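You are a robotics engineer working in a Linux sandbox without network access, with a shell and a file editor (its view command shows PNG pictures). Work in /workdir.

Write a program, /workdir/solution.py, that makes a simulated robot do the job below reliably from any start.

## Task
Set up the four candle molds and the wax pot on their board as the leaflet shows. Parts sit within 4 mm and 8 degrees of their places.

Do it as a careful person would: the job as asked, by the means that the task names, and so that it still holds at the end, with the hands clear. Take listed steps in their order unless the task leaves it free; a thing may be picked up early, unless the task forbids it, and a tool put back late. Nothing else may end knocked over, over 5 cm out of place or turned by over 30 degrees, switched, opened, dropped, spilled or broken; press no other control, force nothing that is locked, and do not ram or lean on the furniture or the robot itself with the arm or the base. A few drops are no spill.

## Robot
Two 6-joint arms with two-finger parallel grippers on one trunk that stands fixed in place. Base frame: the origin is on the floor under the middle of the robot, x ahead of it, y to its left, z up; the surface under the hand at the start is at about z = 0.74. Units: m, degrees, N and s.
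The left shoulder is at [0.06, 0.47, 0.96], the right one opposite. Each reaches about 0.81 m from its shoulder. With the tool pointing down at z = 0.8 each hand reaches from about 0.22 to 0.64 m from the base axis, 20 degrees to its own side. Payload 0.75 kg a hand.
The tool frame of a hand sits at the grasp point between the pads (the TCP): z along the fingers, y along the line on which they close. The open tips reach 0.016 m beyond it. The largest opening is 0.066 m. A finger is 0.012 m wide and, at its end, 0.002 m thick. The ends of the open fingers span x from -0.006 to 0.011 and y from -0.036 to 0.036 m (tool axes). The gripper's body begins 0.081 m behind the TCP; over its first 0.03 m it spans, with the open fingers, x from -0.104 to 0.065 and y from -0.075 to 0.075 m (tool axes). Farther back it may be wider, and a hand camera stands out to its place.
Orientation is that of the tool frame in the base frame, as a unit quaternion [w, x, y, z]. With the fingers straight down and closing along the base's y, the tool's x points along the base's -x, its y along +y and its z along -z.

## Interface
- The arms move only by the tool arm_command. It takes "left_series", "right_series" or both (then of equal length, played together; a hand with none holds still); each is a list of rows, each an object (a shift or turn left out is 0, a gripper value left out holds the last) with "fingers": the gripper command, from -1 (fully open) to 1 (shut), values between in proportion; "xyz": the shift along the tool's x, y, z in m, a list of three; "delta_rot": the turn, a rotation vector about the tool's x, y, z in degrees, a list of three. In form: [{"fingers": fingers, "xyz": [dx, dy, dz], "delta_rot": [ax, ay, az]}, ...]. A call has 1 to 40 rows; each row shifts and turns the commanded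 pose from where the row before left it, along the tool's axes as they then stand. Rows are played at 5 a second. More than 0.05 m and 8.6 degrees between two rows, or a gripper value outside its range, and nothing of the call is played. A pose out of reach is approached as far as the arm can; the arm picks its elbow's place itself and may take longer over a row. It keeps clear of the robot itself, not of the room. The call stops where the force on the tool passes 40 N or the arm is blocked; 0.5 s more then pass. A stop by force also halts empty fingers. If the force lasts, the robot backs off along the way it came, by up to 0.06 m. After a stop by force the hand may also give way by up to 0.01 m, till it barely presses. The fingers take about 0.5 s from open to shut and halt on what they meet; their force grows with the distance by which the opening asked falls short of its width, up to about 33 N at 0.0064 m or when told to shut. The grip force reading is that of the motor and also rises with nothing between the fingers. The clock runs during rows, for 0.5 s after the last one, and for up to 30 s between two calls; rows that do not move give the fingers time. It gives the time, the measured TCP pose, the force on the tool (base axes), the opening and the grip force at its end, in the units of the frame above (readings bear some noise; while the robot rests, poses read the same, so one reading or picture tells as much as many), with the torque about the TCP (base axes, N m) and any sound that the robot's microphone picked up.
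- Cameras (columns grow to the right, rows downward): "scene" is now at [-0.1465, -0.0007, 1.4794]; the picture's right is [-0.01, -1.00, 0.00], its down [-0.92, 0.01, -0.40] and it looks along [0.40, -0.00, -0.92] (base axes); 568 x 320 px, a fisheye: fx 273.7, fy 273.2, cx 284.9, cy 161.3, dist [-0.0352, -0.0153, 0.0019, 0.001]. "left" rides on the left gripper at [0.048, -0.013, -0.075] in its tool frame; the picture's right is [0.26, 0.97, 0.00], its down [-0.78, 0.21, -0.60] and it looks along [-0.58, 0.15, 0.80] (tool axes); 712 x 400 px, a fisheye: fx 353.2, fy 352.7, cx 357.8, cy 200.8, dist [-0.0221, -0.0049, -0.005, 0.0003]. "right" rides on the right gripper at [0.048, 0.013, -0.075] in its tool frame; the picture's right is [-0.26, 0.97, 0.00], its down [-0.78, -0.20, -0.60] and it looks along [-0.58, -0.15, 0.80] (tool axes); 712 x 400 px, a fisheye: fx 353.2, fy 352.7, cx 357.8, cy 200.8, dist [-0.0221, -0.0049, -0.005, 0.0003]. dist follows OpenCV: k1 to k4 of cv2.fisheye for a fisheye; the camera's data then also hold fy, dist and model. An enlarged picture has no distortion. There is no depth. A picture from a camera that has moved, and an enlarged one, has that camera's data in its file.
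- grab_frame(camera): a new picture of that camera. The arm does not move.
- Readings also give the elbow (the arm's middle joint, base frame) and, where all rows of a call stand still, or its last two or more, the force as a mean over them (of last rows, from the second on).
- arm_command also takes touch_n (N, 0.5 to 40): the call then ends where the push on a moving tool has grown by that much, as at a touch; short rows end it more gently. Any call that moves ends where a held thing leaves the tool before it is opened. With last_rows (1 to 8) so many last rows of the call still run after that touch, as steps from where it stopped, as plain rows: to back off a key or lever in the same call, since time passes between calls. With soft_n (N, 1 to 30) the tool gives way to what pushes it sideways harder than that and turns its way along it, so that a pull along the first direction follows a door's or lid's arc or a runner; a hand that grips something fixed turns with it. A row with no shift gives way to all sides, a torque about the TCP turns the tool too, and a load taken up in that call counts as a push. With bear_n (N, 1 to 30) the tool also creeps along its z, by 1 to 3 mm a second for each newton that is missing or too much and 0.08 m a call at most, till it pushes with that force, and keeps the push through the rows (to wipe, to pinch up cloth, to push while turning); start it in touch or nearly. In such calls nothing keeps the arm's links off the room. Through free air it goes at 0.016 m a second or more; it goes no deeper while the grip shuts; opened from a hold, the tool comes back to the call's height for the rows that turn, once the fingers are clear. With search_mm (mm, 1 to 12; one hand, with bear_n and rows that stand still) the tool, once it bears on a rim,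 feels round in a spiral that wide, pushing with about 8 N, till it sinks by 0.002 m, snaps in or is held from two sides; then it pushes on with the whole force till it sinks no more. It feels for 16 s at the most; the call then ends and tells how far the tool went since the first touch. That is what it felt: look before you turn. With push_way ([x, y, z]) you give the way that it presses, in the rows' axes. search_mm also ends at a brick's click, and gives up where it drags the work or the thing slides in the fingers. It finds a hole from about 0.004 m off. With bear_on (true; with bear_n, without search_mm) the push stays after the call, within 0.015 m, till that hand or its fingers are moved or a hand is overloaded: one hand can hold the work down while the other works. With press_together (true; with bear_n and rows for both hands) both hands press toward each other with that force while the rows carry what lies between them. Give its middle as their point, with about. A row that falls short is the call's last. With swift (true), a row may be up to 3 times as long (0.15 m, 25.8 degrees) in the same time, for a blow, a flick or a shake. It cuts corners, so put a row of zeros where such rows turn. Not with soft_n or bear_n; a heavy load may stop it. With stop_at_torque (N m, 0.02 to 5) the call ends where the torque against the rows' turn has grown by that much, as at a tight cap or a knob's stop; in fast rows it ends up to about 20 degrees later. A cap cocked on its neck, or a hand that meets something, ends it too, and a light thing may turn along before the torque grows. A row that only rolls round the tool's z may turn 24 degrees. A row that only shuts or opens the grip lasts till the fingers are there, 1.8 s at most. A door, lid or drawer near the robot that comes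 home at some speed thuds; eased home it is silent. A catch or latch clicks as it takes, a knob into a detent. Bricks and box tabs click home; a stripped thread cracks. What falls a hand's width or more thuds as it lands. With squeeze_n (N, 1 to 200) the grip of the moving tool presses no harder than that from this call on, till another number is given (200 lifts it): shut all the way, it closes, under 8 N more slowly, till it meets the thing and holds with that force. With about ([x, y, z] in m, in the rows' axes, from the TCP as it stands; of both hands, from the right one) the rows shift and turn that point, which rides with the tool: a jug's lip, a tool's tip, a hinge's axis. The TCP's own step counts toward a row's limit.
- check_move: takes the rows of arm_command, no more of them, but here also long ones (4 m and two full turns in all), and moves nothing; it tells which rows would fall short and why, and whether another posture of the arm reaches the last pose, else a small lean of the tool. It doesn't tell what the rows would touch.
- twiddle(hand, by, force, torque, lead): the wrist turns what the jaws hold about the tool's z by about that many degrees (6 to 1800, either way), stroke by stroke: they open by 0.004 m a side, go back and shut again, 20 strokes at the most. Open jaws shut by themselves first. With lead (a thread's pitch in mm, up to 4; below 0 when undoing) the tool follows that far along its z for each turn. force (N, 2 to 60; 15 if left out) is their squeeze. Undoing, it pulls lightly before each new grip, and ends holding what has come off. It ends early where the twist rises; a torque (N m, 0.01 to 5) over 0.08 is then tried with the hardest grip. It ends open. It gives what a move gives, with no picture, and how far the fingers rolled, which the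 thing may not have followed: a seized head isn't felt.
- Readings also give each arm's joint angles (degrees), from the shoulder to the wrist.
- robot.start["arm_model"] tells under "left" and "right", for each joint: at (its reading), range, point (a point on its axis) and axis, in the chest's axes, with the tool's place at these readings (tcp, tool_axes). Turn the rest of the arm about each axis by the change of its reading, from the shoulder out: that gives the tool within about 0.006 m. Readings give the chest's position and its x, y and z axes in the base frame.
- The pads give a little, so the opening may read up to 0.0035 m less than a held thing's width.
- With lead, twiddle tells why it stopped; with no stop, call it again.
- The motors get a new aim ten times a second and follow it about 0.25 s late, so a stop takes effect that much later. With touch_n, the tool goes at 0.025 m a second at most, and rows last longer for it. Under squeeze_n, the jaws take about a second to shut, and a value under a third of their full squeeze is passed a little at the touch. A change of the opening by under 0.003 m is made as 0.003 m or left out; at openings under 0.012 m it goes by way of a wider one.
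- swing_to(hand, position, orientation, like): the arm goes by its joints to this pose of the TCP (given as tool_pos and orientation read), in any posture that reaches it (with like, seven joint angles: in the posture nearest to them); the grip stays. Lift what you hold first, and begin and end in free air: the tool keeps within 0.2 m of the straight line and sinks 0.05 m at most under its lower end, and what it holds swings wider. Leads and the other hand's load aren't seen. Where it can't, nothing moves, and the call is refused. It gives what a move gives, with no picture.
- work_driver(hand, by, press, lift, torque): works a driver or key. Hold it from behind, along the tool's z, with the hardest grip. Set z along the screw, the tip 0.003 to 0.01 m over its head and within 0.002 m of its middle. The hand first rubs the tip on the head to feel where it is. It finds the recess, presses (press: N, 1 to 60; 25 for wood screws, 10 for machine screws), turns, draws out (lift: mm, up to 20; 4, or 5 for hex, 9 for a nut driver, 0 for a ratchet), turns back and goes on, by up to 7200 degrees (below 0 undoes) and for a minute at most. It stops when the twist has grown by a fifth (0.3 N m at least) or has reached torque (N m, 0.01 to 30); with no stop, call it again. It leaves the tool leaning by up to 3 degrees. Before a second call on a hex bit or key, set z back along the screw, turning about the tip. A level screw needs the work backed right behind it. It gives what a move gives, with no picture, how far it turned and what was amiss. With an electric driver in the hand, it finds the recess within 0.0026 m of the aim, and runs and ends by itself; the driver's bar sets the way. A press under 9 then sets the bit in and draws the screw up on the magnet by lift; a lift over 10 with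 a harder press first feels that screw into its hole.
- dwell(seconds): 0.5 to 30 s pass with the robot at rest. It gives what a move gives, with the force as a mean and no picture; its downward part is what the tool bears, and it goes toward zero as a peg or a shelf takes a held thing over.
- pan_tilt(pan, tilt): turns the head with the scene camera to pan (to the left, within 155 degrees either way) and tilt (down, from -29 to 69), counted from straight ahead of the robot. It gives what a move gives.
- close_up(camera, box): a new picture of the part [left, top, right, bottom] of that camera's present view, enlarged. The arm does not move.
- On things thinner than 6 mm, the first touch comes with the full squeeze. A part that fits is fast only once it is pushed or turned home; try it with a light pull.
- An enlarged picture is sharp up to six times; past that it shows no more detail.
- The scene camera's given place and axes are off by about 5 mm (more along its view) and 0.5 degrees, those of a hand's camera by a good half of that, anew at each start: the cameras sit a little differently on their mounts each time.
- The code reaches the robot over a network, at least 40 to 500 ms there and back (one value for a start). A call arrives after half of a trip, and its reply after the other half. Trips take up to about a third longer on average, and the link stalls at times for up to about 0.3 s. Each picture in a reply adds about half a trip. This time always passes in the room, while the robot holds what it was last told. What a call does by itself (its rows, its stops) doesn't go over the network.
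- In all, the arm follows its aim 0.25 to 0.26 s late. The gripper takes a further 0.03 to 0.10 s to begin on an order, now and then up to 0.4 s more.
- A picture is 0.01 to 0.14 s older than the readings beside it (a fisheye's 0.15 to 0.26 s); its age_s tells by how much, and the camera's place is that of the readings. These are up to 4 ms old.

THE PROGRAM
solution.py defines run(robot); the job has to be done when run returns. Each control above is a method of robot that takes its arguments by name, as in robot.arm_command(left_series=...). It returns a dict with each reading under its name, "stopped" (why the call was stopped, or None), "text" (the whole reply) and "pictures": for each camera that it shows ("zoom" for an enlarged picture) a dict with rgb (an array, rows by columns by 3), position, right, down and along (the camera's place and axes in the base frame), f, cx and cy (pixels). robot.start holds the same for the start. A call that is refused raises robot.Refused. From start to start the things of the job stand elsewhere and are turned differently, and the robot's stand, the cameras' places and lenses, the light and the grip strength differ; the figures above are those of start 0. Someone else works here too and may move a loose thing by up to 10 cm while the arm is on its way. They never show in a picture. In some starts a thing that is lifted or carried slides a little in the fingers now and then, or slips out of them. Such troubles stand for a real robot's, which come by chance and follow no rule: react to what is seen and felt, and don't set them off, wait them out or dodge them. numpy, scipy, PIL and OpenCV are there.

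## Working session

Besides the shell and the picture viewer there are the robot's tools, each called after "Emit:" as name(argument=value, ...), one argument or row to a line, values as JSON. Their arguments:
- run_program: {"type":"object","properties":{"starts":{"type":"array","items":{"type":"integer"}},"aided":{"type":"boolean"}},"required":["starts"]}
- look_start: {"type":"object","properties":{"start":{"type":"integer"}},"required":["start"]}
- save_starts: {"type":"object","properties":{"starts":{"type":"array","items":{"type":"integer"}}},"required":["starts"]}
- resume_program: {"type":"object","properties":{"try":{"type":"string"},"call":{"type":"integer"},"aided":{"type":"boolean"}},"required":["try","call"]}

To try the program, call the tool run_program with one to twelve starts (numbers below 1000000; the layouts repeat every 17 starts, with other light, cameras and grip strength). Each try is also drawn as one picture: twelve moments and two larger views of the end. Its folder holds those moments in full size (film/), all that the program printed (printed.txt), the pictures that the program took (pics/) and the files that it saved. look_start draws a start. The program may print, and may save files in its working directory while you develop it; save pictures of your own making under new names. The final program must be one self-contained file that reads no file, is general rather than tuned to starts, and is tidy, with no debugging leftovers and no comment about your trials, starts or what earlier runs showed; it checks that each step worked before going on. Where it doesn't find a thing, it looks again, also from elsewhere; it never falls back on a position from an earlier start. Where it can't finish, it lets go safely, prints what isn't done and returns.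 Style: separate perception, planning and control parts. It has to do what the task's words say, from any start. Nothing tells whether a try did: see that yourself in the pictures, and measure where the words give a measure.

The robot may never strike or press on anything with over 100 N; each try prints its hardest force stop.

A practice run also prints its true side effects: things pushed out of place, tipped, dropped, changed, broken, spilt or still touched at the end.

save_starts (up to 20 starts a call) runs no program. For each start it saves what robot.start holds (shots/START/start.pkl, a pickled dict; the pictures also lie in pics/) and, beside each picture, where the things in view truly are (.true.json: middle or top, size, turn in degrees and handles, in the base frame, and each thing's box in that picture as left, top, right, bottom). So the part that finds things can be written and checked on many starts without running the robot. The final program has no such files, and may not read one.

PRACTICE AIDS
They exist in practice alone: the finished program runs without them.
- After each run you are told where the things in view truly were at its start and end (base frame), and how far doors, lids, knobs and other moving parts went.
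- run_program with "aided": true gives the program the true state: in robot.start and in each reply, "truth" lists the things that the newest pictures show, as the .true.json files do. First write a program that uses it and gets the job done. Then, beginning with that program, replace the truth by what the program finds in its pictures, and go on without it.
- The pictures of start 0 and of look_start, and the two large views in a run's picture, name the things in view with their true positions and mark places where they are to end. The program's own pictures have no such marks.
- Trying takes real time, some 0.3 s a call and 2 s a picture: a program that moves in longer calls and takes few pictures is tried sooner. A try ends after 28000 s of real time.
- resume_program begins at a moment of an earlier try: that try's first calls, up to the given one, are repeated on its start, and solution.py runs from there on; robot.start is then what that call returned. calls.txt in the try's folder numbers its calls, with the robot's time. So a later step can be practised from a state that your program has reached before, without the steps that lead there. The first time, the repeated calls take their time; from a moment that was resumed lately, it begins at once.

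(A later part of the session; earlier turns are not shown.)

```bash
cd /workdir; cat src/22_kinds.py src/31_search.py
```

```text
DOWN = pose(turn=np.diag([-1.0, 1.0, -1.0]))
WIDEST = 66 * MM


@dataclass(eq=False)
class Grip:
    """A way to hold a part: the tool's pose in the part's frame, the width held and the opening to come and go with."""
    tool: np.ndarray
    width: float
    opening: float
    cost: float


def grips(centre, width, across=0, tilts=range(-45, 46, 5), cost=0.0, rolled=0, deeper=0):
    """Grips with the fingertips on both sides of a centre, or so much deeper, coming down the part's z.

    They close along its y, turned by across degrees about its z and rolled about its x. The hand is tilted about the
    line on which it closes.
    """
    return [Grip(pose(np.array(centre) * MM, (rolled * DEG, 0, 0)) @ upright(0, 0, 0, (across + flip) * DEG) @ DOWN
                 @ pose(turn=(0, tilt * DEG, 0)) @ pose((0, 0, deeper * MM) - FINGER_TIP),
                 width * MM, min(WIDEST, (width + 14) * MM), cost)
            for flip, tilt in itertools.product((0, 180), tilts)]


@dataclass(eq=False)
class Kind:
    """A kind of thing. It looks the same so many times in a turn as it has folds; a round one has none.

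    The side grips serve to pass it from hand to hand, the spare ones to pick it up where it has fallen over.
    It can rest on the table tipped about its x by one of the tips. For more reach it may be put in canted about its x
    by one of the cants, and settles level when let go. Both are in degrees.
    """
    name: str
    shape: Shape
    folds: int
    grips: list = ()
    side_grips: list = ()
    spare_grips: list = ()
    tips: tuple = (0,)
    cants: tuple = (0,)

    def __post_init__(self):
        self.side_grips, self.spare_grips = (list(filter(self.fits, some)) for some in (self.side_grips, self.spare_grips))
        self.grips = list(filter(self.fits, self.grips)) + self.side_grips

    def fits(self, grip):
        """Whether the open hand stays clear of the thing."""
        return hand_shape(round(grip.opening, 3)).distance(carry(inverse(grip.tool), self.shape.skin)).min() > 2 * MM

    def alike(self, where):
        """The poses in which the thing looks as it does in this one."""
        count = self.folds or 24
        return np.array([where @ pose(turn=(0, 0, 2 * np.pi * i / count)) for i in range(count)])

    def resting(self, turned):
        """The pose, turned like this one, in which the thing touches the ground with its middle over the origin."""
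        corners = self.shape.corners @ turned[:3, :3].T
        return pose(-np.r_[turned[:2, :3] @ self.shape.middle, corners[:, 2].min()], turned[:3, :3])

    def nearest_alike(self, where, other):
        return min(self.alike(where), key=lambda alike: apart(alike, other)[1])


def panel(name, width):
    at_top = grips((0, 0, 87), 4) + grips((0, 0, 90), width, 90, cost=2)
    low_down = [grip for z in (45, 68) for grip in grips((width / 2 - 10, 0, z), 4, tilts=range(-80, 81, 5), cost=3)]
    from_side = grips((width / 2 - 11, 0, 45), 4, tilts=(-110, -90, 90, 110), cost=1)
    by_edges = [grip for z in (50, 65) for grip in grips((0, 0, z), width, 90, range(30, 151, 10), 2, deeper=2.3)]
    return Kind(name, Shape().bevelled_box(width / 2, 2, 100, 0.5), 2, at_top + low_down, from_side, by_edges, (90,))


def beam(name, colour, half, offset, cants, by_ends=()):
    """The bridge or a wick bar. It is gripped across, at its middle or, for more reach, to one side."""
    across = [grip for x in (0, -offset, offset) for grip in grips((x, 0, 11), 16, cost=(x / 8) ** 2)]
    overturned = [grip for x in (12 - half, half - 12) for rolled, width in ((90, 14), (-90, 14), (180, 16))
                  for grip in grips((x, 0, 11), width, 0, range(-45, 46, 15), 2, rolled, 2)]
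    return Kind(name, beam_shape(colour, half), 2, [*across, *by_ends], (), overturned, (0, 90, 180), cants)


BOARD = Kind("board", board_shape(), 1)
RACK = Kind("rack", rack_shape(), 1)
BLOCK = Kind("pin block", Shape("wood").box(22, 22, 0, 30), 4)
LEAFLET = Kind("leaflet", leaflet_shape(), 1)
SEAL = Kind("floor seal", seal_shape(), 4, grips((0, 0, 8), 49.2))
WIDE_PANEL, NARROW_PANEL = panel("wide panel", 59), panel("narrow panel", 49)
COLLAR = Kind("collar", collar_shape(), 4, grips((29.5, 0, 18.5), 25, tilts=range(-35, 36, 5)))
BRIDGE = beam("bridge", "green", 40, 13, (0, -4, 4, -8, 8, -12, 12))
LONG_PIN = Kind("long wick pin", long_pin_shape(), 0,
                grips((0, 0, 106), 14) + grips((0, 0, 70), 4, tilts=range(-80, 81, 10), cost=3),
                grips((-3, 0, 70), 4, tilts=(-90, 90), cost=1) + grips((-3, 0, 40), 4, tilts=(-110, 110), cost=1),
                grips((0, 0, 106), 14, tilts=range(50, 131, 10), deeper=3), (87,))
MOLD = Kind("votive mold", Shape().cylinder(20.6, 0.5, 50, 23).circle(20.1, 50), 0, grips((0, 0, 38), 45),
            spare_grips=grips((0, 0, 30), 44, tilts=range(45, 66, 5), cost=2), tips=(0, 87))
SHORT_PIN = Kind("short wick pin", short_pin_shape(), 0, grips((0, 0, 68), 4),
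                 spare_grips=grips((0, 0, 32), 4, tilts=range(50, 121, 10), cost=2, deeper=3), tips=(0, 102))
BAR = beam("wick bar", "brown", 29, 16, (0, -4, 4, -8, 8), grips((0, 0, 11), 58, 90, cost=2))
POT = Kind("wax pot", with_handle(Shape("blue").cylinder(27.4, 1.3, 74).circle(24.3, 74)), 1,
           grips((0, 0, 58), 54.8) + grips((0, 0, 58), 54.8, 30, cost=0.5) + grips((0, 0, 58), 54.8, -30, cost=0.5))
HANDLE, POT_BODY = with_handle(Shape("blue", 1.0)), Shape().cylinder(27.4, 0, 74)


@dataclass(eq=False)
class Place:
    """Where a part belongs in the board's frame.

    The gates are the heights above that seat at which it enters something on its way down, each with the places
    of the parts that it has to fit there.
    """
    kind: Kind
    seat: np.ndarray
    gates: dict


def leaflet_steps():
    """The places of all parts, in the leaflet's order."""
    def add(kind, x, y, z, yaw, gates):
        places.append(Place(kind, upright(x * MM, y * MM, z * MM, yaw * DEG), {h * MM: on for h, on in gates.items()}))
        return places[-1]

    places = []
    seal = add(SEAL, PILLAR_X, 0, BOARD_TOP, 0, {6: []})
    wide = [add(WIDE_PANEL, PILLAR_X, y, BOARD_FLOOR, 0, {36: [seal], 20: []}) for y in (27.3, -27.3)]
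    narrow = [add(NARROW_PANEL, PILLAR_X + x, 0, BOARD_FLOOR, 90, {100: wide, 36: [seal], 20: []}) for x in (27.3, -27.3)]
    collar = add(COLLAR, PILLAR_X, 0, 98, 0, {10: wide + narrow})
    bridge = add(BRIDGE, PILLAR_X, 0, 108, 0, {13: [collar]})
    add(LONG_PIN, PILLAR_X, 0, 34, 0, {92: [bridge], 10: []})
    molds = [add(MOLD, x, 0, BOARD_FLOOR, 0, {20: []}) for x in POCKET_XS]
    pins = [add(SHORT_PIN, x, 0, 12, 0, {46: [mold]}) for x, mold in zip(POCKET_XS, molds)]
    for x, mold, pin in zip(POCKET_XS, molds, pins):
        add(BAR, x, 0, 54, 90, {38: [pin], 4: [mold]})
    add(POT, POT_X, 0, BOARD_FLOOR, 0, {20: []})
    return places
# ======================================================================================================================
# Perception: searching the table
# ======================================================================================================================

WHOLE_TABLE = np.array([(0.2, -0.7), (0.85, 0.7)])


class Thing(Body):
    """A thing of some kind. While it is lost, its pose is the last one known.

    Its berths are the poses on other things in which it has sat, or was about to. If it has fallen, it may lie anyhow.
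    """

    def __init__(self, kind, local, base=None, lost=False):
        super().__init__(local, kind.shape, base)
        self.kind, self.lost, self.handled, self.fell_from = kind, lost, False, None
        self.berths = {base: local} if base else {}

    def fall(self):
        self.put_on(None)
        self.lost, self.fell_from = True, self.pose

    def middle(self):
        return carry(self.pose, self.shape.middle)

    def corners(self):
        return carry(self.pose, self.shape.corners)

    def skin(self):
        return carry(self.pose, self.shape.skin)

    def distance(self, points):
        return self.shape.distance(carry(inverse(self.pose), points))

    def overlaps(self, other):
        return np.linalg.norm(self.middle() - other.middle()) < 24 * MM or other.distance(self.skin()).min() < -1.5 * MM


def likely_spots(view, shape, area, stride, known):
    """Points in an area that are free of known things and where the picture has the shape's colour nearby."""
    spots = np.stack(np.meshgrid(*map(np.arange, *area, (stride, stride))), axis=-1).reshape(-1, 2)
    spots = np.c_[spots, np.full(len(spots), TABLE_Z + min(shape.size[2] / 2, 12 * MM))]
    seen = carry(inverse(view.camera.pose), spots)
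    keep, radius = view.contains(seen), shape.size[:2].min() / 2
    if shape.colour:
        to_colour = cv2.distanceTransform(1 - cv2.medianBlur(view.mask(shape.colour), 3), cv2.DIST_L2, 3)
        x, y = np.clip(view.project(seen), 0, view.size - 1).astype(int).T
        keep &= to_colour[y, x] * seen[:, 2] / view.focal < 0.7 * radius + stride
    spots = spots[keep]
    for other in known:
        spots = spots[other.distance(spots) > min(0.7 * radius, 12 * MM)]
    return spots[:, :2]


def rough_poses(view, kind, rest, area, stride, known):
    """Poses of a thing, resting as given, on a grid over an area, and their agreement with the picture."""
    camera, shape, poses, scores = view.camera, kind.shape, [np.zeros((0, 4, 4))], [np.zeros(0)]
    spots = likely_spots(view, shape, area, stride, known)
    cells, cell_of = np.unique((spots / (50 * stride)).round(), axis=0, return_inverse=True)
    folds = kind.folds if lean_of(rest) < 0.1 else 1
    turns = int(4 * shape.size.max() / 2 / stride / folds) if folds else 1
    for cell in range(len(cells)):
        here = spots[cell_of.ravel() == cell]
        blur = 0.7 * stride * view.focal / np.linalg.norm(np.r_[here.mean(axis=0), TABLE_Z] - camera.pose[:3, 3])
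        for yaw in np.arange(turns) * 2 * np.pi / turns / max(folds, 1):
            typical = upright(*here.mean(axis=0), TABLE_Z, yaw) @ rest
            tried = np.tile(typical, (len(here), 1, 1))
            tried[:, :2, 3] += here - here.mean(axis=0)
            edges = shape.edges(carry(inverse(typical), camera.pose[:3, 3]), 150)
            agreement = view.agreement(*edges, tried, shape.colour, blur)
            best = np.argsort(-agreement)[:30]
            poses.append(tried[best])
            scores.append(agreement[best])
    return np.vstack(poses), np.concatenate(scores)


def turn_handle(view, pot):
    """Turns a pot about its axis to where its handle is seen."""
    def seen(turned):
        handle = Sighting(view, Body(turned, HANDLE), [Body(turned, POT_BODY)])
        return (handle.support() - 0.3) * len(handle.points)

    pot.pose = max((nudged(pot.pose, (0, 0, 0, 0, 0, turn * DEG)) for turn in range(0, 360, 4)), key=seen)


def search(views, kind, count, known, area=WHOLE_TABLE, tips=(0,)):
    """Up to count things of a kind that rest on the table apart from the known ones, each with its merit."""
    stride, guesses, found = np.clip(kind.shape.size.max() / 22, 3 * MM, 12 * MM), [], []
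    for view, tip in itertools.product(views, tips):
        poses, scores = rough_poses(view, kind, kind.resting(pose(turn=(tip * DEG, 0, 0))), area, stride, known)
        for _ in range(2 * count + 3 if len(scores) else 0):
            best = poses[scores.argmax()]
            guesses.append((scores.max(), view, Thing(kind, best)))
            turned = np.abs(poses[:, :3, :3] - best[:3, :3]).max(axis=(1, 2)) > 0.5
            scores[(np.linalg.norm(poses[:, :3, 3] - best[:3, 3], axis=1) < 4 * stride) & ~turned] = 0
    for _, view, thing in sorted(guesses, key=lambda guess: -guess[0])[:3 * count + 4]:
        sighting = Sighting(view, thing, known)
        fit([sighting], {thing: sliding(thing, 2 * stride / MM, 10)}, (stride, 0.6 * stride, 0.4 * stride))
        found.append((sighting.merit(), sighting))
    chosen = {}
    for merit, sighting in sorted(found, key=lambda pair: -pair[0]):
        thing = sighting.thing
        if len(chosen) < count and not any(thing.overlaps(other) for other in [*known, *chosen]):
            if kind is POT:
                turn_handle(sighting.view, thing)
                fit([sighting], {thing: sliding(thing, 1, 5)})
            chosen[thing] = merit
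    return chosen


def tumbles(kind, stride):
    """Rotations of a thing in all the ways that it can lie, so fine that its ends move by about a stride."""
    length, breadth = kind.shape.size.max() / 2, kind.shape.size[:2].max() / 2
    spins = np.linspace(0, 2 * np.pi / kind.folds, int(2 * np.pi * breadth / stride / kind.folds) + 1, False) if kind.folds else (0,)
    for tip in np.arange(0, (max(kind.tips) or 30) * DEG + 2 * stride / length, stride / length).clip(0, np.pi):
        for way in np.linspace(0, 2 * np.pi, int(2 * np.pi * np.sin(tip) * length / stride) + 1, False):
            yield from (rotation((tip * np.cos(way), tip * np.sin(way), 0)) @ rotation((0, 0, spin)) for spin in spins)


def landings(thing, known, stride):
    """For each way that a fallen thing may be turned, its poses when it is let down on what lies round about."""
    centre, cell, cells = thing.fell_from[:3, 3], 3 * MM, 70
    cloud = np.vstack([other.skin() for other in known])
    cloud = cloud[(np.abs(cloud - centre)[:, :2] < cells * cell).all(axis=1)]
    heights = np.full((2 * cells + 1,) * 2, TABLE_Z, np.float32)
    np.maximum.at(heights, tuple(((cloud - centre)[:, :2] / cell + cells).round().astype(int).T), cloud[:, 2])
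    heights = cv2.morphologyEx(heights, cv2.MORPH_CLOSE, np.ones((5, 5), np.uint8))
    shifts = grid(np.full(2, 0.07), np.full(2, stride))
    shifts, skin = shifts[np.linalg.norm(shifts, axis=1) < 0.07], thing.shape.skin[::len(thing.shape.skin) // 150 + 1]
    for turn in tumbles(thing.kind, stride):
        points = skin @ turn.T
        under = sample(heights, (shifts[:, None] + points[:, :2])[..., ::-1] / cell + cells)
        poses = np.tile(pose(turn=turn), (len(shifts), 1, 1))
        poses[:, :3, 3] = np.c_[centre[:2] + shifts, (under - points[:, 2]).max(axis=1)]
        yield poses


def search_fallen(views, blockers, thing, known):
    """The merit and pose of a fallen thing, from pictures taken from several sides with what hides things in each."""
    shape, centre, stride = thing.shape, thing.fell_from[:3, 3], np.clip(thing.shape.size.max() / 12, 5 * MM, 8 * MM)

    def best_of(poses):
        scores = -0.4 * np.linalg.norm(poses[:, :2, 3] - centre[:2], axis=1)
        for view in views:
            eye = view.camera.pose[:3, 3]
            edges = shape.edges(carry(inverse(poses[len(poses) // 2]), eye), 150)
            scores += view.agreement(*edges, poses, shape.colour, 0.7 * stride * view.focal / np.linalg.norm(eye - centre)) / len(views)
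        return scores.max(), poses[scores.argmax()]

    def refined(guess):
        trial = Thing(thing.kind, guess)
        sightings, pivot = [Sighting(view, trial, hiding) for view, hiding in zip(views, blockers)], pose(trial.middle())
        trial.pose = sweep(sightings, pivot, spread(8, 12), 1.5 * MM, 2000) @ guess
        fit(sightings, {trial: Doubt(trial, pivot, spread(8, 12))}, (2 * MM, 1.2 * MM, 0.8 * MM))
        found, merits = trial.pose, []
        for sighting in sightings:
            fit([sighting], {trial: Doubt(trial, pose(trial.middle()), spread(1, 0.5))}, (1.5 * MM, 0.7 * MM))
            merits.append(sighting.merit())
            trial.pose = found
        return np.mean(sorted(merits)[-2:]), found

    scores, poses = map(np.array, zip(*map(best_of, landings(thing, known, stride))))
    outlines = (poses[:, :3, :3] * shape.size / 2).reshape(-1, 9), (poses @ np.r_[shape.middle, 1])[:, :3]
    guesses = list(poses[peaks(np.hstack(outlines), scores, 2 * stride, 12)])
    for base, local in thing.berths.items():
        guesses.append(best_of(np.array([raised(base.pose @ local, height) for height in np.arange(0, 0.1, 0.004)]))[1])
    return max(map(refined, guesses), key=lambda pair: pair[0])
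```

```bash
cd /workdir; cat src/32_eyes.py src/60_control.py
```

```text
# ======================================================================================================================
# Perception: keeping track of the scene
# ======================================================================================================================

INVENTORY = [RACK, BLOCK, POT, SEAL, COLLAR, BRIDGE] + [SHORT_PIN] * 3 + [BAR] * 3 + [MOLD] * 3
PANEL_FACE = np.array(list(itertools.product((-15, 0, 15), (0,), (80, 90)))) * MM
STRIPS = ((0.16, 0.66), (-0.28, 0.32), (-0.64, -0.14))
HEAD_TURNS = ((0, 50), (8, 60), (-8, 42))
LEAST_MERIT = 0.44
PLAY_IN = {RACK: spread((7, 1.5, 0.4), (3, 0.5, 1)), BLOCK: spread((1.5, 1.5, 0.4), (3, 3, 1))}
PLAYS_IN_HAND = (spread((2, 0.7, 1.5), (2, 6, 2.5)), spread((8, 0.7, 14), (2, 25, 2.5)),
                 spread((20, 0.7, 25), (2, 60, 2.5)))


class Trouble(Exception):
    """A step didn't work."""


class Scene:
    """What is known of the things on the table."""

    def __init__(self):
        self.board, self.leaflet = Thing(BOARD, np.eye(4), lost=True), Thing(LEAFLET, upright(0.76, 0, TABLE_Z))
        self.all = [self.board, self.leaflet] + [Thing(kind, np.eye(4), lost=True) for kind in INVENTORY]
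        self.placed, self.footprints = {}, []

    def things(self):
        return [thing for thing in self.all if not thing.lost and not (isinstance(thing.base, Thing) and thing.base.lost)]

    def lost(self):
        return [thing for thing in self.all if thing.lost]

    def loose(self, kind):
        return [thing for thing in self.things() if thing.kind is kind and thing not in self.placed.values()]

    def seat(self, place):
        return self.board.pose @ place.seat

    def cloud(self, without=None):
        return np.vstack([thing.skin() for thing in self.things() if thing is not without])


class Eyes:
    """Takes pictures and brings the scene and the arms' calibrations up to date with them.

    Once a hand's camera is calibrated, its pose is taken as it is reckoned, and what it sees is moved to match.
    """

    def __init__(self, link, scene):
        self.link, self.scene, self.head = link, scene, None
        self.lenses = {name: Lens(picture) for name, picture in link.readings["pictures"].items()}

    def view(self, name, camera, points, margin):
        box = self.lenses[name].box_round(carry(inverse(camera.pose), points), margin)
        return View(self.link.call("close_up", camera=name, box=box)["pictures"]["zoom"], camera)

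    def hand_view(self, arm, points, margin):
        """A picture of the points from a hand's camera, and all that may hide something in it."""
        camera = Body(arm.pose @ arm.mount)
        fingers = Body(inverse(arm.mount), fingers_shape(round(arm.width(), 3)), camera)
        return self.view(arm.side, camera, points, margin), [*self.scene.things(), fingers]

    def survey(self):
        """Looks for all lost things from the head, which turns another way if it doesn't find the board."""
        for pan, tilt in HEAD_TURNS:
            turned = self.head is None
            if turned:
                self.link.call("pan_tilt", pan=pan, tilt=tilt)
                self.head = Body(camera_pose(self.link.call("grab_frame", camera="scene")["pictures"]["scene"]))
            views = [self.view("scene", self.head, np.array(list(itertools.product((0.24, 0.78), ys, (0.74, 0.8)))), 0)
                     for ys in STRIPS]
            if self.scene.board.lost:
                self.find_board(views, turned)
            if not self.scene.board.lost:
                if turned:
                    self.find_leaflet(views[1])
                return self.find_lost(views)
            self.head = None
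        raise Trouble("the board isn't to be seen")

    def scan(self, arm, spot):
        """Looks for all lost things round a spot from a hand."""
        self.find_lost([self.hand_view(arm, square_round(spot, 0.15), 0)[0]])

    def find_board(self, views, with_head):
        board = self.scene.board
        for found in search(views[1:2], BOARD, 1, []):
            board.pose = found.pose
        doubts = {board: sliding(board, 20, 5)}
        if with_head:
            doubts[self.head] = Doubt(self.head, self.head.pose, spread((4, 4, 7), 0.5))
        sightings = [Sighting(view, board, self.scene.placed.values()) for view in views]
        fit(sightings, doubts, (4 * MM, 2 * MM, 1 * MM))
        board.lost = sightings[1].merit() < LEAST_MERIT

    def find_leaflet(self, view):
        leaflet = self.scene.leaflet
        sighting = Sighting(view, leaflet)
        leaflet.pose = sweep([sighting], leaflet.pose, spread((160, 250, 0), (0, 0, 30)), 8 * MM, 30000) @ leaflet.pose
        fit([sighting], {leaflet: sliding(leaflet, 20, 5)}, (10 * MM, 5 * MM, 3 * MM))

    def find_lost(self, views):
        """Looks for lost things on the table: for one that was handled, near where it was and also lying over."""
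        scene = self.scene
        for kind in dict.fromkeys(thing.kind for thing in scene.lost()):
            lost = [thing for thing in scene.lost() if thing.kind is kind]
            where = (lost[0].pose[:2, 3] + [[-0.2], [0.2]], kind.tips) if lost[0].handled else ()
            for thing, (found, merit) in zip(lost, search(views, kind, len(lost), scene.things(), *where).items()):
                if merit > LEAST_MERIT:
                    thing.base, thing.local, thing.lost = None, found.pose, False
                    thing.fell_from = found.pose if lean_of(found.pose) > 0.1 else None
                    scene.footprints.append(thing.pose[:2, 3])
                    self.fill_holder(views, thing)

    def find_fallen(self, part, looks):
        """Looks for a fallen part in pictures from several sides, each with what may hide something in it."""
        merit, found = search_fallen(*zip(*looks), part, self.scene.things())
        if merit > LEAST_MERIT:
            part.pose, part.lost = found, False

    def fill_holder(self, views, holder):
        """Adds the long pin to its block and the panels to their rack; the narrow panels are the dark ones."""
        known = {thing.kind for thing in self.scene.all}
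        if holder.kind is BLOCK and LONG_PIN not in known:
            self.scene.all.append(Thing(LONG_PIN, pose((0, 0, 4 * MM)), holder))
        if holder.kind is RACK and WIDE_PANEL not in known:
            slots = sorted((pose((0, y * MM, 4 * MM)) for y in RACK_SLOTS),
                           key=lambda slot: brightness(views, carry(holder.pose @ slot, PANEL_FACE)))
            self.scene.all += [Thing(kind, slot, holder) for kind, slot in zip([NARROW_PANEL] * 2 + [WIDE_PANEL] * 2, slots)]

    def find_mount(self, arm):
        """Measures where the hand's camera sits, from how it sees the open fingers."""
        camera, fingers = Body(arm.mount), Body(np.eye(4), finger_edges(WIDEST))
        sighting = Sighting(self.view(arm.side, camera, fingers.shape.points[::8] * (1, 0.5, 1), 200), fingers)
        doubts = {camera: Doubt(camera, camera.pose, spread(3, 0.3))}
        camera.pose = inverse(sweep([sighting], np.eye(4), spread(9, 0))) @ camera.pose
        fit([sighting], doubts, (1 * MM, 0.5 * MM, 0.3 * MM))
        if sighting.support() < 0.8:
            raise Trouble(f"the {arm.side} camera doesn't see its fingers")
        arm.mount, arm.mount_measured = camera.pose, True

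    def calibrate(self, arm):
        """Learns from a look at the board, if that shows it well, how far the arm's readings are off."""
        board = self.scene.board
        view, blockers = self.hand_view(arm, carry(board.pose, board.shape.points[::20]), 200)
        camera, sighting = view.camera, Sighting(view, board, blockers)
        turn = np.clip(3 * np.linalg.norm(arm.calibration.deviations(arm.angles())[3:]) / DEG, 2.5, 9)
        camera.pose = inverse(sweep([sighting], camera.pose, spread(0, turn), 3 * MM, 30000)) @ camera.pose
        sighting.pick_edges()
        if len(sighting.points) > 100:
            pivot = pose(carry(board.pose, sighting.points.mean(axis=0)))
            camera.pose = inverse(sweep([sighting], pivot, spread((9, 9, 12), (2, 2, 1)), 1 * MM, 30000)) @ camera.pose
            covariance = fit([sighting], {camera: Doubt(camera, camera.pose, spread(15, 4))},
                             (3 * MM, 2 * MM, 1.2 * MM, 0.7 * MM, 0.4 * MM))[camera]
            if sighting.support() > 0.7:
                to_tool = step_transfer(inverse(arm.mount))
                arm.calibration.learn(arm.angles(), camera.pose @ inverse(arm.mount), to_tool @ covariance @ to_tool.T)

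    def find_base(self, view, blockers, base, spot):
        """Finds the board or a holder near its known pose, if enough of it is in the picture."""
        known, base.pose = base.pose, upright(*base.pose[:2, 3], TABLE_Z, yaw_of(base.pose))
        sighting, (shift, turn) = Sighting(view, base, blockers), (4, 0.8) if base.kind is BOARD else (10, 6)
        if len(sighting.points) < 60:
            base.pose = known
        elif sighting.find(pose(spot), *plays_on_table(shift, turn)) < 0.35:
            base.lost = True
            raise Trouble(f"the {base.kind.name} isn't where it was")

    def find_part(self, arm, part):
        """Finds a part near its known pose, from the hand that is to take it."""
        holder = part.base if isinstance(part.base, Thing) else None
        shown = [part, holder] if holder else [part]
        view, blockers = self.hand_view(arm, np.vstack([thing.corners() for thing in shown]), 60 / len(shown) ** 2)
        if holder:
            self.find_base(view, blockers, holder, part.pose[:3, 3])
            pivot, plays = part.pose, (PLAY_IN[holder.kind], spread((9, 4, 8), 7))
        elif part.base or part.fell_from is not None:
            pivot, plays = pose(part.middle()), (spread(5, 3), spread(10, 6))
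        else:
            pivot, plays = pose(part.pose[:3, 3]), plays_on_table(14, 10 if part.kind.folds else 0)
        if Sighting(view, part, blockers).find(pivot, *plays) < 0.4:
            if holder:
                part.fall()
            part.lost = not part.base
            raise Trouble(f"the {part.kind.name} isn't where it was")

    def find_load(self, arm, view, blockers):
        """Finds how the part sits in the fingers: much as it was taken hold of, unless it has plainly slid."""
        load, before, tips = arm.load, arm.load.local, pose(FINGER_TIP)
        load.local = arm.first_hold
        if Sighting(view, load, blockers).find(arm.pose @ tips, *PLAYS_IN_HAND) < 0.35:
            load.local = before
            raise Trouble(f"the {load.kind.name} isn't in the hand as it should be")
        slide, turn = apart(inverse(arm.first_hold) @ tips, inverse(load.local) @ tips)
        if slide > 3 * MM or turn > 7 * DEG:
            arm.first_hold = load.local
        if slide > 12 * MM or turn > 12 * DEG:
            raise Trouble(f"the {load.kind.name} has slid far in the fingers")

    def check_load(self, arm):
        self.find_load(arm, *self.hand_view(arm, arm.load.corners(), 50))

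    def watch(self, arm, spot, guides, free):
        """Finds the board round a spot, the parts that are in the given places on it, and how a free load is held."""
        parts = [self.scene.placed[guide] for guide in guides]
        points = np.vstack([square_round(spot, 0.06), *(part.corners() for part in (*parts, arm.load))])
        view, blockers = self.hand_view(arm, points, 25)
        if free:
            self.find_load(arm, view, blockers)
        self.find_base(view, blockers, self.scene.board, spot)
        for part in parts:
            before = part.local
            if Sighting(view, part, blockers).find(part.pose, spread((1.5, 1.5, 0.5), (2, 2, 3))) < 0.4:
                part.local = before

    def is_seated(self, arm, part):
        """Finds a part that has been let go at its berth on the board, and tells whether it sits there."""
        seat = part.local = part.berths[self.scene.board]
        spot = part.pose[:3, 3]
        view, blockers = self.hand_view(arm, np.vstack([part.corners(), square_round(spot, 0.05)]), 25)
        self.find_base(view, blockers, self.scene.board, spot)
        support = Sighting(view, part, blockers).find(part.pose, spread((2, 2, 1), (3, 3, 5)), spread((6, 6, 10), (10, 10, 20)))
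        return support > 0.4 and is_near(part.local, seat)


def is_near(where, seat):
    distance, angle = apart(where, seat)
    return distance < 3.5 * MM and angle < 7 * DEG


def square_round(spot, half):
    return spot + half * np.c_[QUADRANTS, np.zeros(4)]


def plays_on_table(shift, turn):
    """How far a thing on the table may seem to be off: first with the camera's height taken as known, then not."""
    return spread((shift, shift, 1.2), (0.3, 0.3, turn)), spread((shift + 3, shift + 3, 8), (1, 1, turn))


def brightness(views, points):
    view = max(views, key=lambda view: view.contains(carry(inverse(view.camera.pose), points)).sum())
    return np.median(sample(view.rgb, view.project(carry(inverse(view.camera.pose), points))[None]).mean(axis=2))
# ======================================================================================================================
# Control
# ======================================================================================================================


class Link:
    """The robot, with its newest readings."""

    def __init__(self, robot):
        self.robot, self.readings = robot, dict(robot.start)

    def call(self, name, **arguments):
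        try:
            reply = getattr(self.robot, name)(**arguments)
        except self.robot.Refused as refusal:
            raise Trouble(f"{name} was refused: {refusal}") from refusal
        self.readings.update(reply)
        return reply


class Arm:
    """Moves a soft arm to given joint readings by aiming past its sag and friction, and works its fingers."""
    SOFTNESS = np.array([0.13, 0.155, 0.135, 0.6, 0.5, 0.5]) * DEG      # per newton metre
    FRICTION = np.array([0.12, 0.1, 0.1, 0.13, 0.18, 0.2]) * DEG
    LOADED_FRICTION = np.array([0, 0.1, 0.085, 0.1, 0.1, 0]) * DEG      # per newton metre
    SLIGHTEST = np.array([0.015, 0.02, 0.03, 0.05, 0.05, 0.1]) * DEG

    def __init__(self, link, side):
        self.link, self.side, self.chain = link, side, Chain(link.readings, side)
        self.mount = inverse(tool_pose(link.readings, side)) @ camera_pose(link.readings["pictures"][side])
        self.calibration, self.aim, self.trim, self.opening = Calibration(self.chain), None, np.zeros(6), WIDEST
        self.mount_measured, self.mishaps = False, []
        self.load = self.grip = self.first_hold = None

    def angles(self):
        return self.chain.solve(tool_pose(self.link.readings, self.side))

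    def width(self):
        return max(0.0, self.link.readings[self.side + "_width"])

    def stretch_to(self, points):
        return np.linalg.norm(points[..., :2] - self.chain.shoulder[:2], axis=-1)

    def upward_force(self):
        return self.link.readings[self.side + "_wrist_force"][2]

    @property
    def pose(self):
        """Where the tool truly is."""
        return self.calibration.forward(self.angles())

    def skin(self):
        return carry(self.pose, hand_shape(round(max(self.width(), self.opening) + 10 * MM, 3)).skin)

    def pose_for(self, where):
        """The tool's pose that brings its load to this one."""
        return where @ inverse(self.load.local)

    def aim_for(self, angles, heading):
        """The pose to command so that the joints come to these angles, each moving up, down or not at all."""
        torques = self.chain.weight_torques(angles)
        lead = heading * (self.FRICTION + self.LOADED_FRICTION * np.abs(torques))
        return self.chain.forward(angles - self.SOFTNESS * torques + lead + self.trim)

    def command(self, rows):
        aim, self.aim = self.aim, None
        for first in range(0, len(rows), 40):
            reply = self.link.call("arm_command", **{self.side + "_series": rows[first:first + 40]})
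            if reply["stopped"]:
                raise Trouble(reply["stopped"])
            if "out of reach" in reply["text"]:
                raise Trouble(f"the {self.side} arm fell short")
        self.aim = aim

    def take_aim(self):
        """Sets the commanded pose, which no reading tells, to a known one where the arm is."""
        aim = self.aim_for(self.angles(), np.zeros(6))
        position, (x, y, z, w) = aim[:3, 3].round(3), Rotation.from_matrix(aim[:3, :3]).as_quat().round(3).tolist()
        try:
            self.link.call("swing_to", hand=self.side, position=position.tolist(), orientation=[w, x, y, z],
                           like=self.link.readings[self.side + "_joint angles"])
            self.aim = pose(position, Rotation.from_quat([x, y, z, w]).as_matrix())
        except Trouble:
            self.aim = tool_pose(self.link.readings, self.side)

    def play(self, aims):
        """Commands the poses one after another, in steps that are rounded as the robot takes them."""
        if self.aim is None:
            self.take_aim()
        rows = []
        for aim in aims:
            for left in range(int(max(np.divide(apart(self.aim, aim), (0.049, 8.5 * DEG)))) + 1, 0, -1):
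                step = step_between(self.aim, aim) / left
                shift, turn = step[:3].round(4), (step[3:] / DEG).round(2)
                rows.append({"xyz": shift.tolist(), "delta_rot": turn.tolist()})
                self.aim = nudged(self.aim, np.r_[shift, turn * DEG])
        self.command(rows)

    def eased(self, knots, pace):
        """Joint angles for the rows of a move through the knots that starts and ends gently."""
        tools = [self.chain.forward(angles) for angles in knots]
        lengths = np.cumsum([0] + [max(*np.divide(apart(*pair), (0.034, 7 * DEG)), 1e-6) for pair in zip(tools, tools[1:])])
        times = np.linspace(0, 1, int(1.5 * lengths[-1] / pace) + 2)[1:]
        return np.transpose([np.interp(times ** 2 * (3 - 2 * times) * lengths[-1], lengths, joint) for joint in knots.T])

    def follow(self, sections, pace=1.0, free=True):
        """Moves through sections of joint angles and comes to rest, which takes a stretched arm longer.

        In free air it learns from how far each joint ends off.
        """
        path = [self.angles()]
        for section in sections:
            if len(section):
                path.extend(self.eased(np.vstack([path[-1], section]), pace))
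        headings, reached = np.zeros((len(path), 6)), path[0]
        for i, angles in enumerate(path[1:], 1):
            moves = np.abs(angles - reached) > self.SLIGHTEST
            headings[i], reached = np.where(moves, np.sign(angles - reached), headings[i - 1]), np.where(moves, angles, reached)
        aims = [self.aim_for(angles, heading) for angles, heading in zip(path[1:], headings[1:])]
        stretched = path[-1][2] < 45 * DEG
        self.play(aims + aims[-1:] * 2 + [self.aim_for(path[-1], np.zeros(6))] * (4 if stretched else 1))
        if free:
            short = np.clip(path[-1] - self.angles(), -0.4 * DEG, 0.4 * DEG)
            self.trim = np.clip(self.trim + 0.1 * short, -0.5 * DEG, 0.5 * DEG)

    def move(self, tool, pace=0.5, free=True):
        """Moves the tool on a straight line."""
        start = self.pose
        step = step_between(start, tool)
        shares = np.linspace(0, 1, int(np.linalg.norm(step[:3]) / 0.01) + 2)[1:]
        path = np.array([self.calibration.solve(nudged(start, step * share)) for share in shares])
        if not (np.isfinite(path).all() and (path > self.chain.low).all() and (path < self.chain.high).all()):
            raise Trouble(f"the {self.side} arm doesn't reach there")
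        self.follow([path], pace, free)

    def miss(self, tool, point):
        """How far the hand is from a pose, mainly by the level distance at a point of the tool's frame."""
        now = self.pose
        return np.linalg.norm(np.r_[(carry(now, point) - carry(tool, point)) * (1, 1, 0.4), 0.02 * apart(now, tool)[1]])

    def settle(self, tool, point, tolerance, free=True):
        """Repeats the move to a pose till the hand is near enough, asking a little less each time."""
        for attempt in range(10):
            if self.miss(tool, point) > tolerance + attempt * 0.1 * MM:
                self.move(tool, free=free)

    def set_fingers(self, opening):
        if opening != self.opening:
            self.opening = opening
            self.command([{"fingers": 1 - 2 * opening / WIDEST}])
```

```bash
cd /workdir; cat src/50_plan.py
```

```text
# ======================================================================================================================
# Planning
# ======================================================================================================================

STAND_OFF = 40 * MM
HOVER = 14 * MM
LIFT = 35 * MM
MEETING_COST = 10
LEDGE = np.array([0.18, 0.82])      # x and z of the front edge of the robot's own deck
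MEETING_POSES = np.array([pose((x, y, 0.94), turn) for x, y in ((0.33, 0), (0.42, 0), (0.37, -0.1), (0.37, 0.1))
                          for turn in Rotation.random(1000, 0).as_matrix()])


def backed(tool, distance):
    return tool @ pose((0, 0, -distance))


def canted(seat, angle):
    """The pose, a little above its seat, in which a part is let go that is canted by so many degrees."""
    return seat @ pose((0, 0, (6 + 0.4 * abs(angle)) * MM), (angle * DEG, 0, 0)) @ pose((0, 0, -6 * MM))


def ledge_gap(tools):
    """How far a hand stays from where the robot's guard would stop it for the sake of its deck."""
    corners = hand_shape(WIDEST).corners
    beyond = tools[..., ::2, :3] @ corners.T + (tools[..., ::2, 3] - LEDGE)[..., None]
    return np.linalg.norm(np.maximum(beyond, 0), axis=-2).min(axis=-1)


def posture_cost(arm, tools):
    """How awkward poses are for an arm; infinite where they are out of reach or too near a limit or the deck."""
    angles = arm.calibration.solve(tools)
    _, lift, elbow, roll, bend, spin = np.moveaxis(angles / DEG, -1, 0)
    allowed = np.array((np.abs(lift) < 69) & (elbow > 21) & (elbow < 148) & (np.abs(roll) < 130) & (bend > 25) & (bend < 120)
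                       & (np.abs(spin) < 165))
    near_deck = allowed & (tools[..., 0, 3] < 0.45)
    allowed[near_deck] = ledge_gap(tools[near_deck]) > 22 * MM
    strains = ((45 - elbow) / 12, (elbow - 130) / 15, (bend - 100) / 10, (50 - bend) / 12, np.abs(roll) / 60,
               (np.abs(spin) - 110) / 35, (np.abs(lift) - 64) / 3)
    tried_before = sum(np.abs(angles - mishap).max(axis=-1) < 15 * DEG for mishap in arm.mishaps)
    return np.where(allowed, sum(np.maximum(strain, 0) ** 2 for strain in strains) + 3 * tried_before, np.inf)


def clearance(tool, width, cloud):
    """How far a hand stays from the points of a cloud; below zero if it would run into them or the table."""
    hand = hand_shape(round(width, 3))
    if carry(tool, hand.corners)[:, 2].min() < TABLE_Z - 1.5 * MM:
        return -1.0
    points = carry(inverse(tool), cloud)
    points = points[(np.abs(points - (-0.02, 0, -0.11)) < (0.13, 0.12, 0.17)).all(axis=1)]
    return hand.distance(points).min(initial=0.04)


def blind_cost(kind, grip):
    """How badly the hand's camera sees the foot of a part that is held so."""
    x, _, z = inverse(grip.tool)[:3, 3] - (0.048, 0, -0.075)
    angle = np.arctan2(-x, z) / DEG
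    return (max(0, 10 - angle) / 4) ** 2 + (max(0, angle - 24) / 6) ** 2 * (kind.shape.size[2] > 0.06)


@dataclass(eq=False)
class Stance:
    """An arm that holds a part at a pose with a grip."""
    arm: "Arm"
    grip: Grip
    where: np.ndarray
    cost: float

    def tool(self):
        return self.where @ self.grip.tool


@dataclass(eq=False)
class Plan:
    """How a part is taken and put down, and the pairs of stances that pass it from hand to hand in between."""
    take: Stance
    put: Stance
    meetings: tuple = ()
    arrives: bool = True


class Stances:
    """The ways in which an arm can hold a part at a pose, or one that looks alike, and lift it by some height."""

    def __init__(self, arm, kind, grips, where, lift, cloud, extras=0.0, cants=(0,)):
        self.arm, self.grips, self.cloud, self.best = arm, grips, cloud, {}
        self.poses = np.array([canted(alike, cant) for alike in kind.alike(where) for cant in cants])
        tools = self.poses[None] @ np.array([grip.tool for grip in grips])[:, None]
        costs = [posture_cost(arm, at) for at in (tools, raised(tools, lift), backed(tools, STAND_OFF))]
        leans = np.arccos(np.clip(-tools[..., 2, 2], -1, 1))
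        self.costs = np.mean(costs, axis=0) + (leans / (25 * DEG)) ** 2 + np.reshape(extras, (-1, 1))
        self.costs += np.resize(np.divide(cants, 3) ** 2, len(self.poses))
        self.bounds = self.costs.min(axis=1)

    def with_grip(self, index):
        """The best stance with one of the grips that keeps the hand clear of other things."""
        if index not in self.best:
            grip = self.grips[index]
            best = Stance(self.arm, grip, None, np.inf)
            for i in np.argsort(self.costs[index]):
                if self.costs[index, i] >= best.cost:
                    break
                tool = self.poses[i] @ grip.tool
                gap = min(clearance(tool, grip.opening, self.cloud), clearance(tool, grip.width, self.cloud),
                          clearance(backed(tool, STAND_OFF), grip.opening, self.cloud) - 6 * MM)
                cost = self.costs[index, i] + (max(0, 12 * MM - gap) / (4 * MM)) ** 2
                if gap > 1.5 * MM and cost < best.cost:
                    best = Stance(self.arm, grip, self.poses[i], cost)
            self.best[index] = best
        return self.best[index]

    def all(self):
        return sorted((stance for stance in map(self.with_grip, range(len(self.grips))) if stance.cost < np.inf),
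                      key=lambda stance: stance.cost + stance.grip.cost)


class Holding(Stances):
    """The one way in which an arm holds a part already."""

    def __init__(self, arm, grips):
        self.arm, self.grips = arm, grips
        self.bounds = np.array([0 if grip is arm.grip else np.inf for grip in grips])
        self.best = {index: Stance(arm, grip, None, self.bounds[index]) for index, grip in enumerate(grips)}


def same_grip(all_takes, all_puts):
    """The cheapest cost and pair of stances that share an arm and a grip."""
    best = np.inf, None, None
    for takes, puts in itertools.product(all_takes, all_puts):
        bounds = takes.bounds + puts.bounds + [grip.cost for grip in takes.grips]
        for index in np.argsort(bounds):
            if takes.arm is not puts.arm or bounds[index] >= best[0]:
                break
            take, put = takes.with_grip(index), puts.with_grip(index)
            best = min(best, (take.cost + put.cost + take.grip.cost, take, put), key=lambda option: option[0])
    return best


class Planner:
    def __init__(self, scene, arms):
        self.scene, self.arms = scene, arms

    def nearest_arm(self, point):
        return min(self.arms, key=lambda arm: arm.stretch_to(point))

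    def next_place(self, places):
        """The open place of the leaflet's earliest unfinished step that is the hardest to reach."""
        def stretch(place):
            point = self.scene.seat(place)[:3, 3]
            return self.nearest_arm(point).stretch_to(point)

        still_open = [place for place in places if place not in self.scene.placed]
        return max((place for place in still_open if place.kind is still_open[0].kind), key=stretch)

    def parts_for(self, place, places):
        """The loose parts that fit a place, best first.

        That is one in a hand, else one handled before, else the one as far left among them as the place among its like.
        """
        parts = sorted(self.scene.loose(place.kind), key=lambda part: part.pose[1, 3])
        others = [other for other in places if other.kind is place.kind and other not in self.scene.placed]
        rank = sum(self.scene.seat(other)[1, 3] < self.scene.seat(place)[1, 3] - 0.01 for other in others)
        return ([part for part in parts if part.base in self.arms]
                or sorted(parts, key=lambda part: (not part.handled, abs(parts.index(part) - rank))))

    def guides_offset(self, guides):
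        """How far the tops of the parts in the given places stand aside from where they belong, on the board."""
        offsets = [np.zeros(3)] * (not guides)
        for guide in guides:
            top = (0, 0, guide.kind.shape.size[2])
            offsets.append(carry(self.scene.placed[guide].local, top) - carry(guide.seat, top))
        return np.mean(offsets, axis=0) * (1, 1, 0)

    def plan(self, part, place, setbacks):
        """The easiest way to bring a part to a place, or None. The more setbacks, the sooner it is gripped anew."""
        kind, cloud, holder = part.kind, self.scene.cloud(without=part), part.base if part.base in self.arms else None
        grips = kind.grips + ([holder.grip] if holder else [] if part.fell_from is None else kind.spare_grips)
        takes = [Holding(holder, grips)] if holder else [Stances(arm, kind, grips, part.pose, LIFT, cloud) for arm in self.arms]
        blind = [blind_cost(kind, grip) for grip in grips]
        puts = [Stances(arm, kind, grips, self.scene.seat(place), max(place.gates) + HOVER, cloud, blind, kind.cants)
                for arm in self.arms]
        cost, take, put = same_grip(takes, puts)
        options = [(cost + (4 * setbacks ** 2 if holder else 0), Plan(take, put))]
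        if options[0][0] > 14 and 0 in kind.tips:
            options.append(self.by_table(kind, takes, puts, cloud))
        if min(cost for cost, _ in options) > (60 if 0 in kind.tips else 14):
            options.append(self.by_air(kind, takes, puts))
        cost, plan = min(options, key=lambda option: option[0])
        return plan if cost < np.inf else None

    def free_poses(self, kind, cloud):
        """Upright poses for a thing at a few free spots amid the others on the table, which both arms reach well."""
        table = ConvexHull([self.scene.leaflet.pose[:2, 3], *self.scene.footprints]).equations
        spots = np.array(list(itertools.product(np.arange(0.26, 0.7, 0.015), np.arange(-0.2, 0.21, 0.015))))
        spots = spots[(spots @ table[:, :2].T + table[:, 2] < 0).all(axis=1)]
        room = KDTree(cloud[:, :2]).query(spots)[0] - np.linalg.norm(kind.shape.corners[:, :2], axis=1).max()
        awkward = sum(arm.stretch_to(spots) ** 2 for arm in self.arms) + 3 * np.maximum(0, 0.03 - room)
        roomy, yaws = room > 8 * MM, np.arange(0, 360 / kind.folds, 30) * DEG if kind.folds else (0,)
        return [upright(*spots[roomy][index], TABLE_Z, yaw)
                for index in peaks(spots[roomy], -awkward[roomy], 0.05, 6) for yaw in yaws]

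    def by_table(self, kind, takes, puts, cloud):
        """The cost of moving a part by way of a free spot on the table, and the plan for getting it there."""
        best = np.inf, None
        for where in self.free_poses(kind, cloud):
            there = [Stances(arm, kind, puts[0].grips, where, LIFT, cloud) for arm in self.arms]
            cost, take, put = same_grip(takes, there)
            cost += 6 + same_grip(there, puts)[0] if cost < best[0] else np.inf
            if cost < best[0]:
                best = cost, Plan(take, put, arrives=False)
        return best

    def by_air(self, kind, takes, puts):
        """The cost and plan of passing a part from hand to hand, by way of its side grips where once won't do."""
        best, ends = (np.inf, None), {stances.arm: stances.all()[:16] for stances in puts}
        holds = [(take.cost + take.grip.cost, take, take, ()) for stances in takes for take in stances.all()]
        for _ in range(3):
            holds.sort(key=lambda hold: hold[0])
            for arm in self.arms:
                for put in ends[arm]:
                    cost, _, take, meetings = pass_on(kind, holds, put, best[0])
                    if cost < best[0]:
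                        best = cost, Plan(take, put, meetings)
            holds = [pass_on(kind, holds, Stance(arm, grip, None, 0), best[0] - MEETING_COST)
                     for arm in self.arms for grip in kind.side_grips]
        return best

    def resting_place(self, arm):
        """A pose on the table in which the arm can put its load down: as near to upright as it can, else as it hangs."""
        load, cloud, closing = arm.load, self.scene.cloud(without=arm.load), arm.load.local[1, :3]
        turns = [pose(turn=closing * angle * DEG) for angle in (0, -8, 8, -16, 16)] + [DOWN @ load.local]
        for turn, where in itertools.product(turns, self.free_poses(load.kind, cloud)):
            for stance in Stances(arm, load.kind, [arm.grip], where @ load.kind.resting(turn), LIFT, cloud).all():
                return stance.where
        raise Trouble(f"there is no room to put the {load.kind.name} down")

    def route(self, arm, goal):
        """The sections of a path in joint angles to the goal's, as low as it can be while it clears all things."""
        start = arm.angles()
        cloud = np.vstack([self.scene.cloud(without=arm.load), *(other.skin() for other in self.arms if other is not arm)])
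        lowest = min(arm.calibration.forward(angles)[2, 3] for angles in (start, goal))
        best = -np.inf, None
        for level in lowest + np.arange(0, 0.3, 0.03):
            up, down = climb(arm, start, level), climb(arm, goal, level)
            across = np.linspace(up[-1], down[-1], int(np.abs(down[-1] - up[-1]).max() / (2 * DEG)) + 2)
            gap = np.inf
            for angles in across:
                gap = min(gap, loaded_clearance(arm, angles, cloud))
                if gap <= best[0]:
                    break
            if gap > best[0]:
                best = gap, (up[1:], across[1:], down[-2::-1])
            if gap > 22 * MM:
                break
        return best[1]

    def viewing_postures(self, arm, spots, heights, sight=(-0.42, 0, 0.91)):
        """Easy postures, the plainest first, in which a line of sight of the hand's camera meets one of the spots."""
        cloud, options = self.scene.cloud(), []
        for spot, height, yaw, tilt, roll in itertools.product(spots, heights, range(-135, 136, 45), (-25, 0, 25), (-20, 0, 20)):
            tool = pose(turn=(0, 0, yaw * DEG)) @ DOWN @ pose(turn=(roll * DEG, tilt * DEG, 0))
            line = tool[:3, :3] @ sight
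            tool[:3, 3] = spot + line * height / line[2] - tool[:3, :3] @ arm.mount[:3, 3]
            angles = arm.calibration.solve(tool)
            if (posture_cost(arm, tool) < 3 and angles[2] > 38 * DEG and line[2] < -0.7
                    and clearance(raised(tool, -20 * MM), WIDEST, cloud) > 30 * MM):
                options.append((abs(tilt) + abs(roll) + abs(yaw) / 3 - 1000 * height, angles))
        return [angles for _, angles in sorted(options, key=lambda option: option[0])]

    def postures_round(self, arm, spot):
        """Postures for seeing a spot from three sides that are far apart."""
        postures = self.viewing_postures(arm, [spot], (0.19, 0.23))
        eyes = [carry(arm.calibration.forward(angles), arm.mount[:3, 3]) for angles in postures]
        chosen = [0] if postures else []
        while 0 < len(chosen) < 3:
            chosen.append(KDTree([eyes[index] for index in chosen]).query(eyes)[0].argmax())
        return [postures[index] for index in chosen]

    def calibration_posture(self, arm, tried):
        """A posture for seeing the board: first a plain one, then the one about which the calibration knows least."""
        spots = carry(self.scene.board.pose, [(along, 0, BOARD_TOP * MM) for along in (-0.14, 0, 0.12)])
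        postures = [angles for angles in self.viewing_postures(arm, spots, (0.17, 0.22), (-0.3, 0, 0.95))
                    if all(np.abs(angles - other).max() > 10 * DEG for other in tried)]
        if not postures:
            raise Trouble(f"the {arm.side} hand can't get a view of the board")
        return max(postures if tried else postures[:1],
                   key=lambda angles: np.linalg.norm(arm.calibration.deviations(angles) / spread(1, 0.3)))


def pass_on(kind, holds, wanted, limit):
    """The cheapest way, under a limit, from one of the other arm's holds to a wanted stance.

    A hold is its cost, its stance, the stance that took the part, and the meetings since; the cheap ones come first.
    """
    best = np.inf, wanted, None, ()
    for cost, stance, take, meetings in holds:
        cost += MEETING_COST + wanted.cost + wanted.grip.cost
        if cost >= min(best[0], limit):
            break
        if stance.arm is not wanted.arm:
            extra, pair = meeting(kind, stance.arm, stance.grip, wanted.arm, wanted.grip)
            if cost + extra < min(best[0], limit):
                best = cost + extra, wanted, take, (*meetings, pair)
    return best


@lru_cache(maxsize=None)
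def meeting(kind, giver, giving, taker, taking):
    """The cost and stances of the easiest hand-over from one grip to another, each hand coming from its own side."""
    best = np.inf, None
    for turn in kind.alike(np.eye(4))[::1 if kind.folds else 6]:
        gap = gap_between_hands(giving, taking, turn)
        if gap > 12 * MM:
            wheres = MEETING_POSES @ pose(-carry(giving.tool, FINGER_TIP))
            costs, sides = (max(0, 30 * MM - gap) / (8 * MM)) ** 2, 0
            for arm, grip in ((giver, giving.tool), (taker, turn @ taking.tool)):
                tools = wheres @ grip
                costs = costs + sum(posture_cost(arm, at) for at in (tools, backed(tools, 2 * STAND_OFF)))
                costs = costs + (np.arccos(np.clip(-tools[:, 2, 2], -1, 1)) / (60 * DEG)) ** 2
                sides = sides + backed(tools, arm.chain.hand)[:, 1, 3] * np.sign(arm.chain.shoulder[1])
            costs = np.where(sides > 0.2, costs / 2, np.inf)
            if costs.min() < best[0]:
                where = wheres[costs.argmin()]
                best = costs.min(), (Stance(giver, giving, where, 0), Stance(taker, taking, where @ turn, 0))
    return best


def gap_between_hands(giving, taking, turn):
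    """How far two hands stay apart on a part, the taker's grip being turned about the part's axis."""
    relative = inverse(giving.tool) @ turn @ taking.tool
    if relative[2, 2] > np.cos(55 * DEG):
        return 0.0
    giver, taker = hand_shape(round(giving.opening, 3)), hand_shape(round(taking.opening, 3))
    return min(giver.distance(carry(relative, taker.skin)).min(), taker.distance(carry(inverse(relative), giver.skin)).min())


def climb(arm, angles, level):
    """Joint angles on the way up to a height of the tool: straight up as far as the arm reaches, then by its shoulder."""
    tool, path = arm.calibration.forward(angles), [angles]
    rise = max(0.0, level - tool[2, 3])
    for height in np.linspace(0, rise, int(np.ceil(rise / 0.02 - 1e-6)) + 1)[1:]:
        if posture_cost(arm, raised(tool, height)) == np.inf:
            swing = (level - arm.calibration.forward(path[-1])[2, 3]) / np.linalg.norm(tool[:2, 3] - arm.chain.shoulder[:2])
            return np.array(path + [path[-1] - (0, swing, 0, 0, 0, 0)])
        path.append(arm.calibration.solve(raised(tool, height)))


def loaded_clearance(arm, angles, cloud):
    """How far the hand and its load stay from the points of a cloud and from the table."""
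    tool = arm.calibration.forward(angles)
    gap = min(clearance(tool, max(arm.width(), arm.opening), cloud), tool[2, 3] - TABLE_Z - 0.02, ledge_gap(tool))
    if arm.load:
        load = Thing(arm.load.kind, tool @ arm.load.local)
        near = cloud[(np.abs(cloud - load.middle()) < 0.1).all(axis=1)]
        gap = min(gap, load.distance(near).min(initial=1), load.corners()[:, 2].min() - TABLE_Z)
    return gap
```

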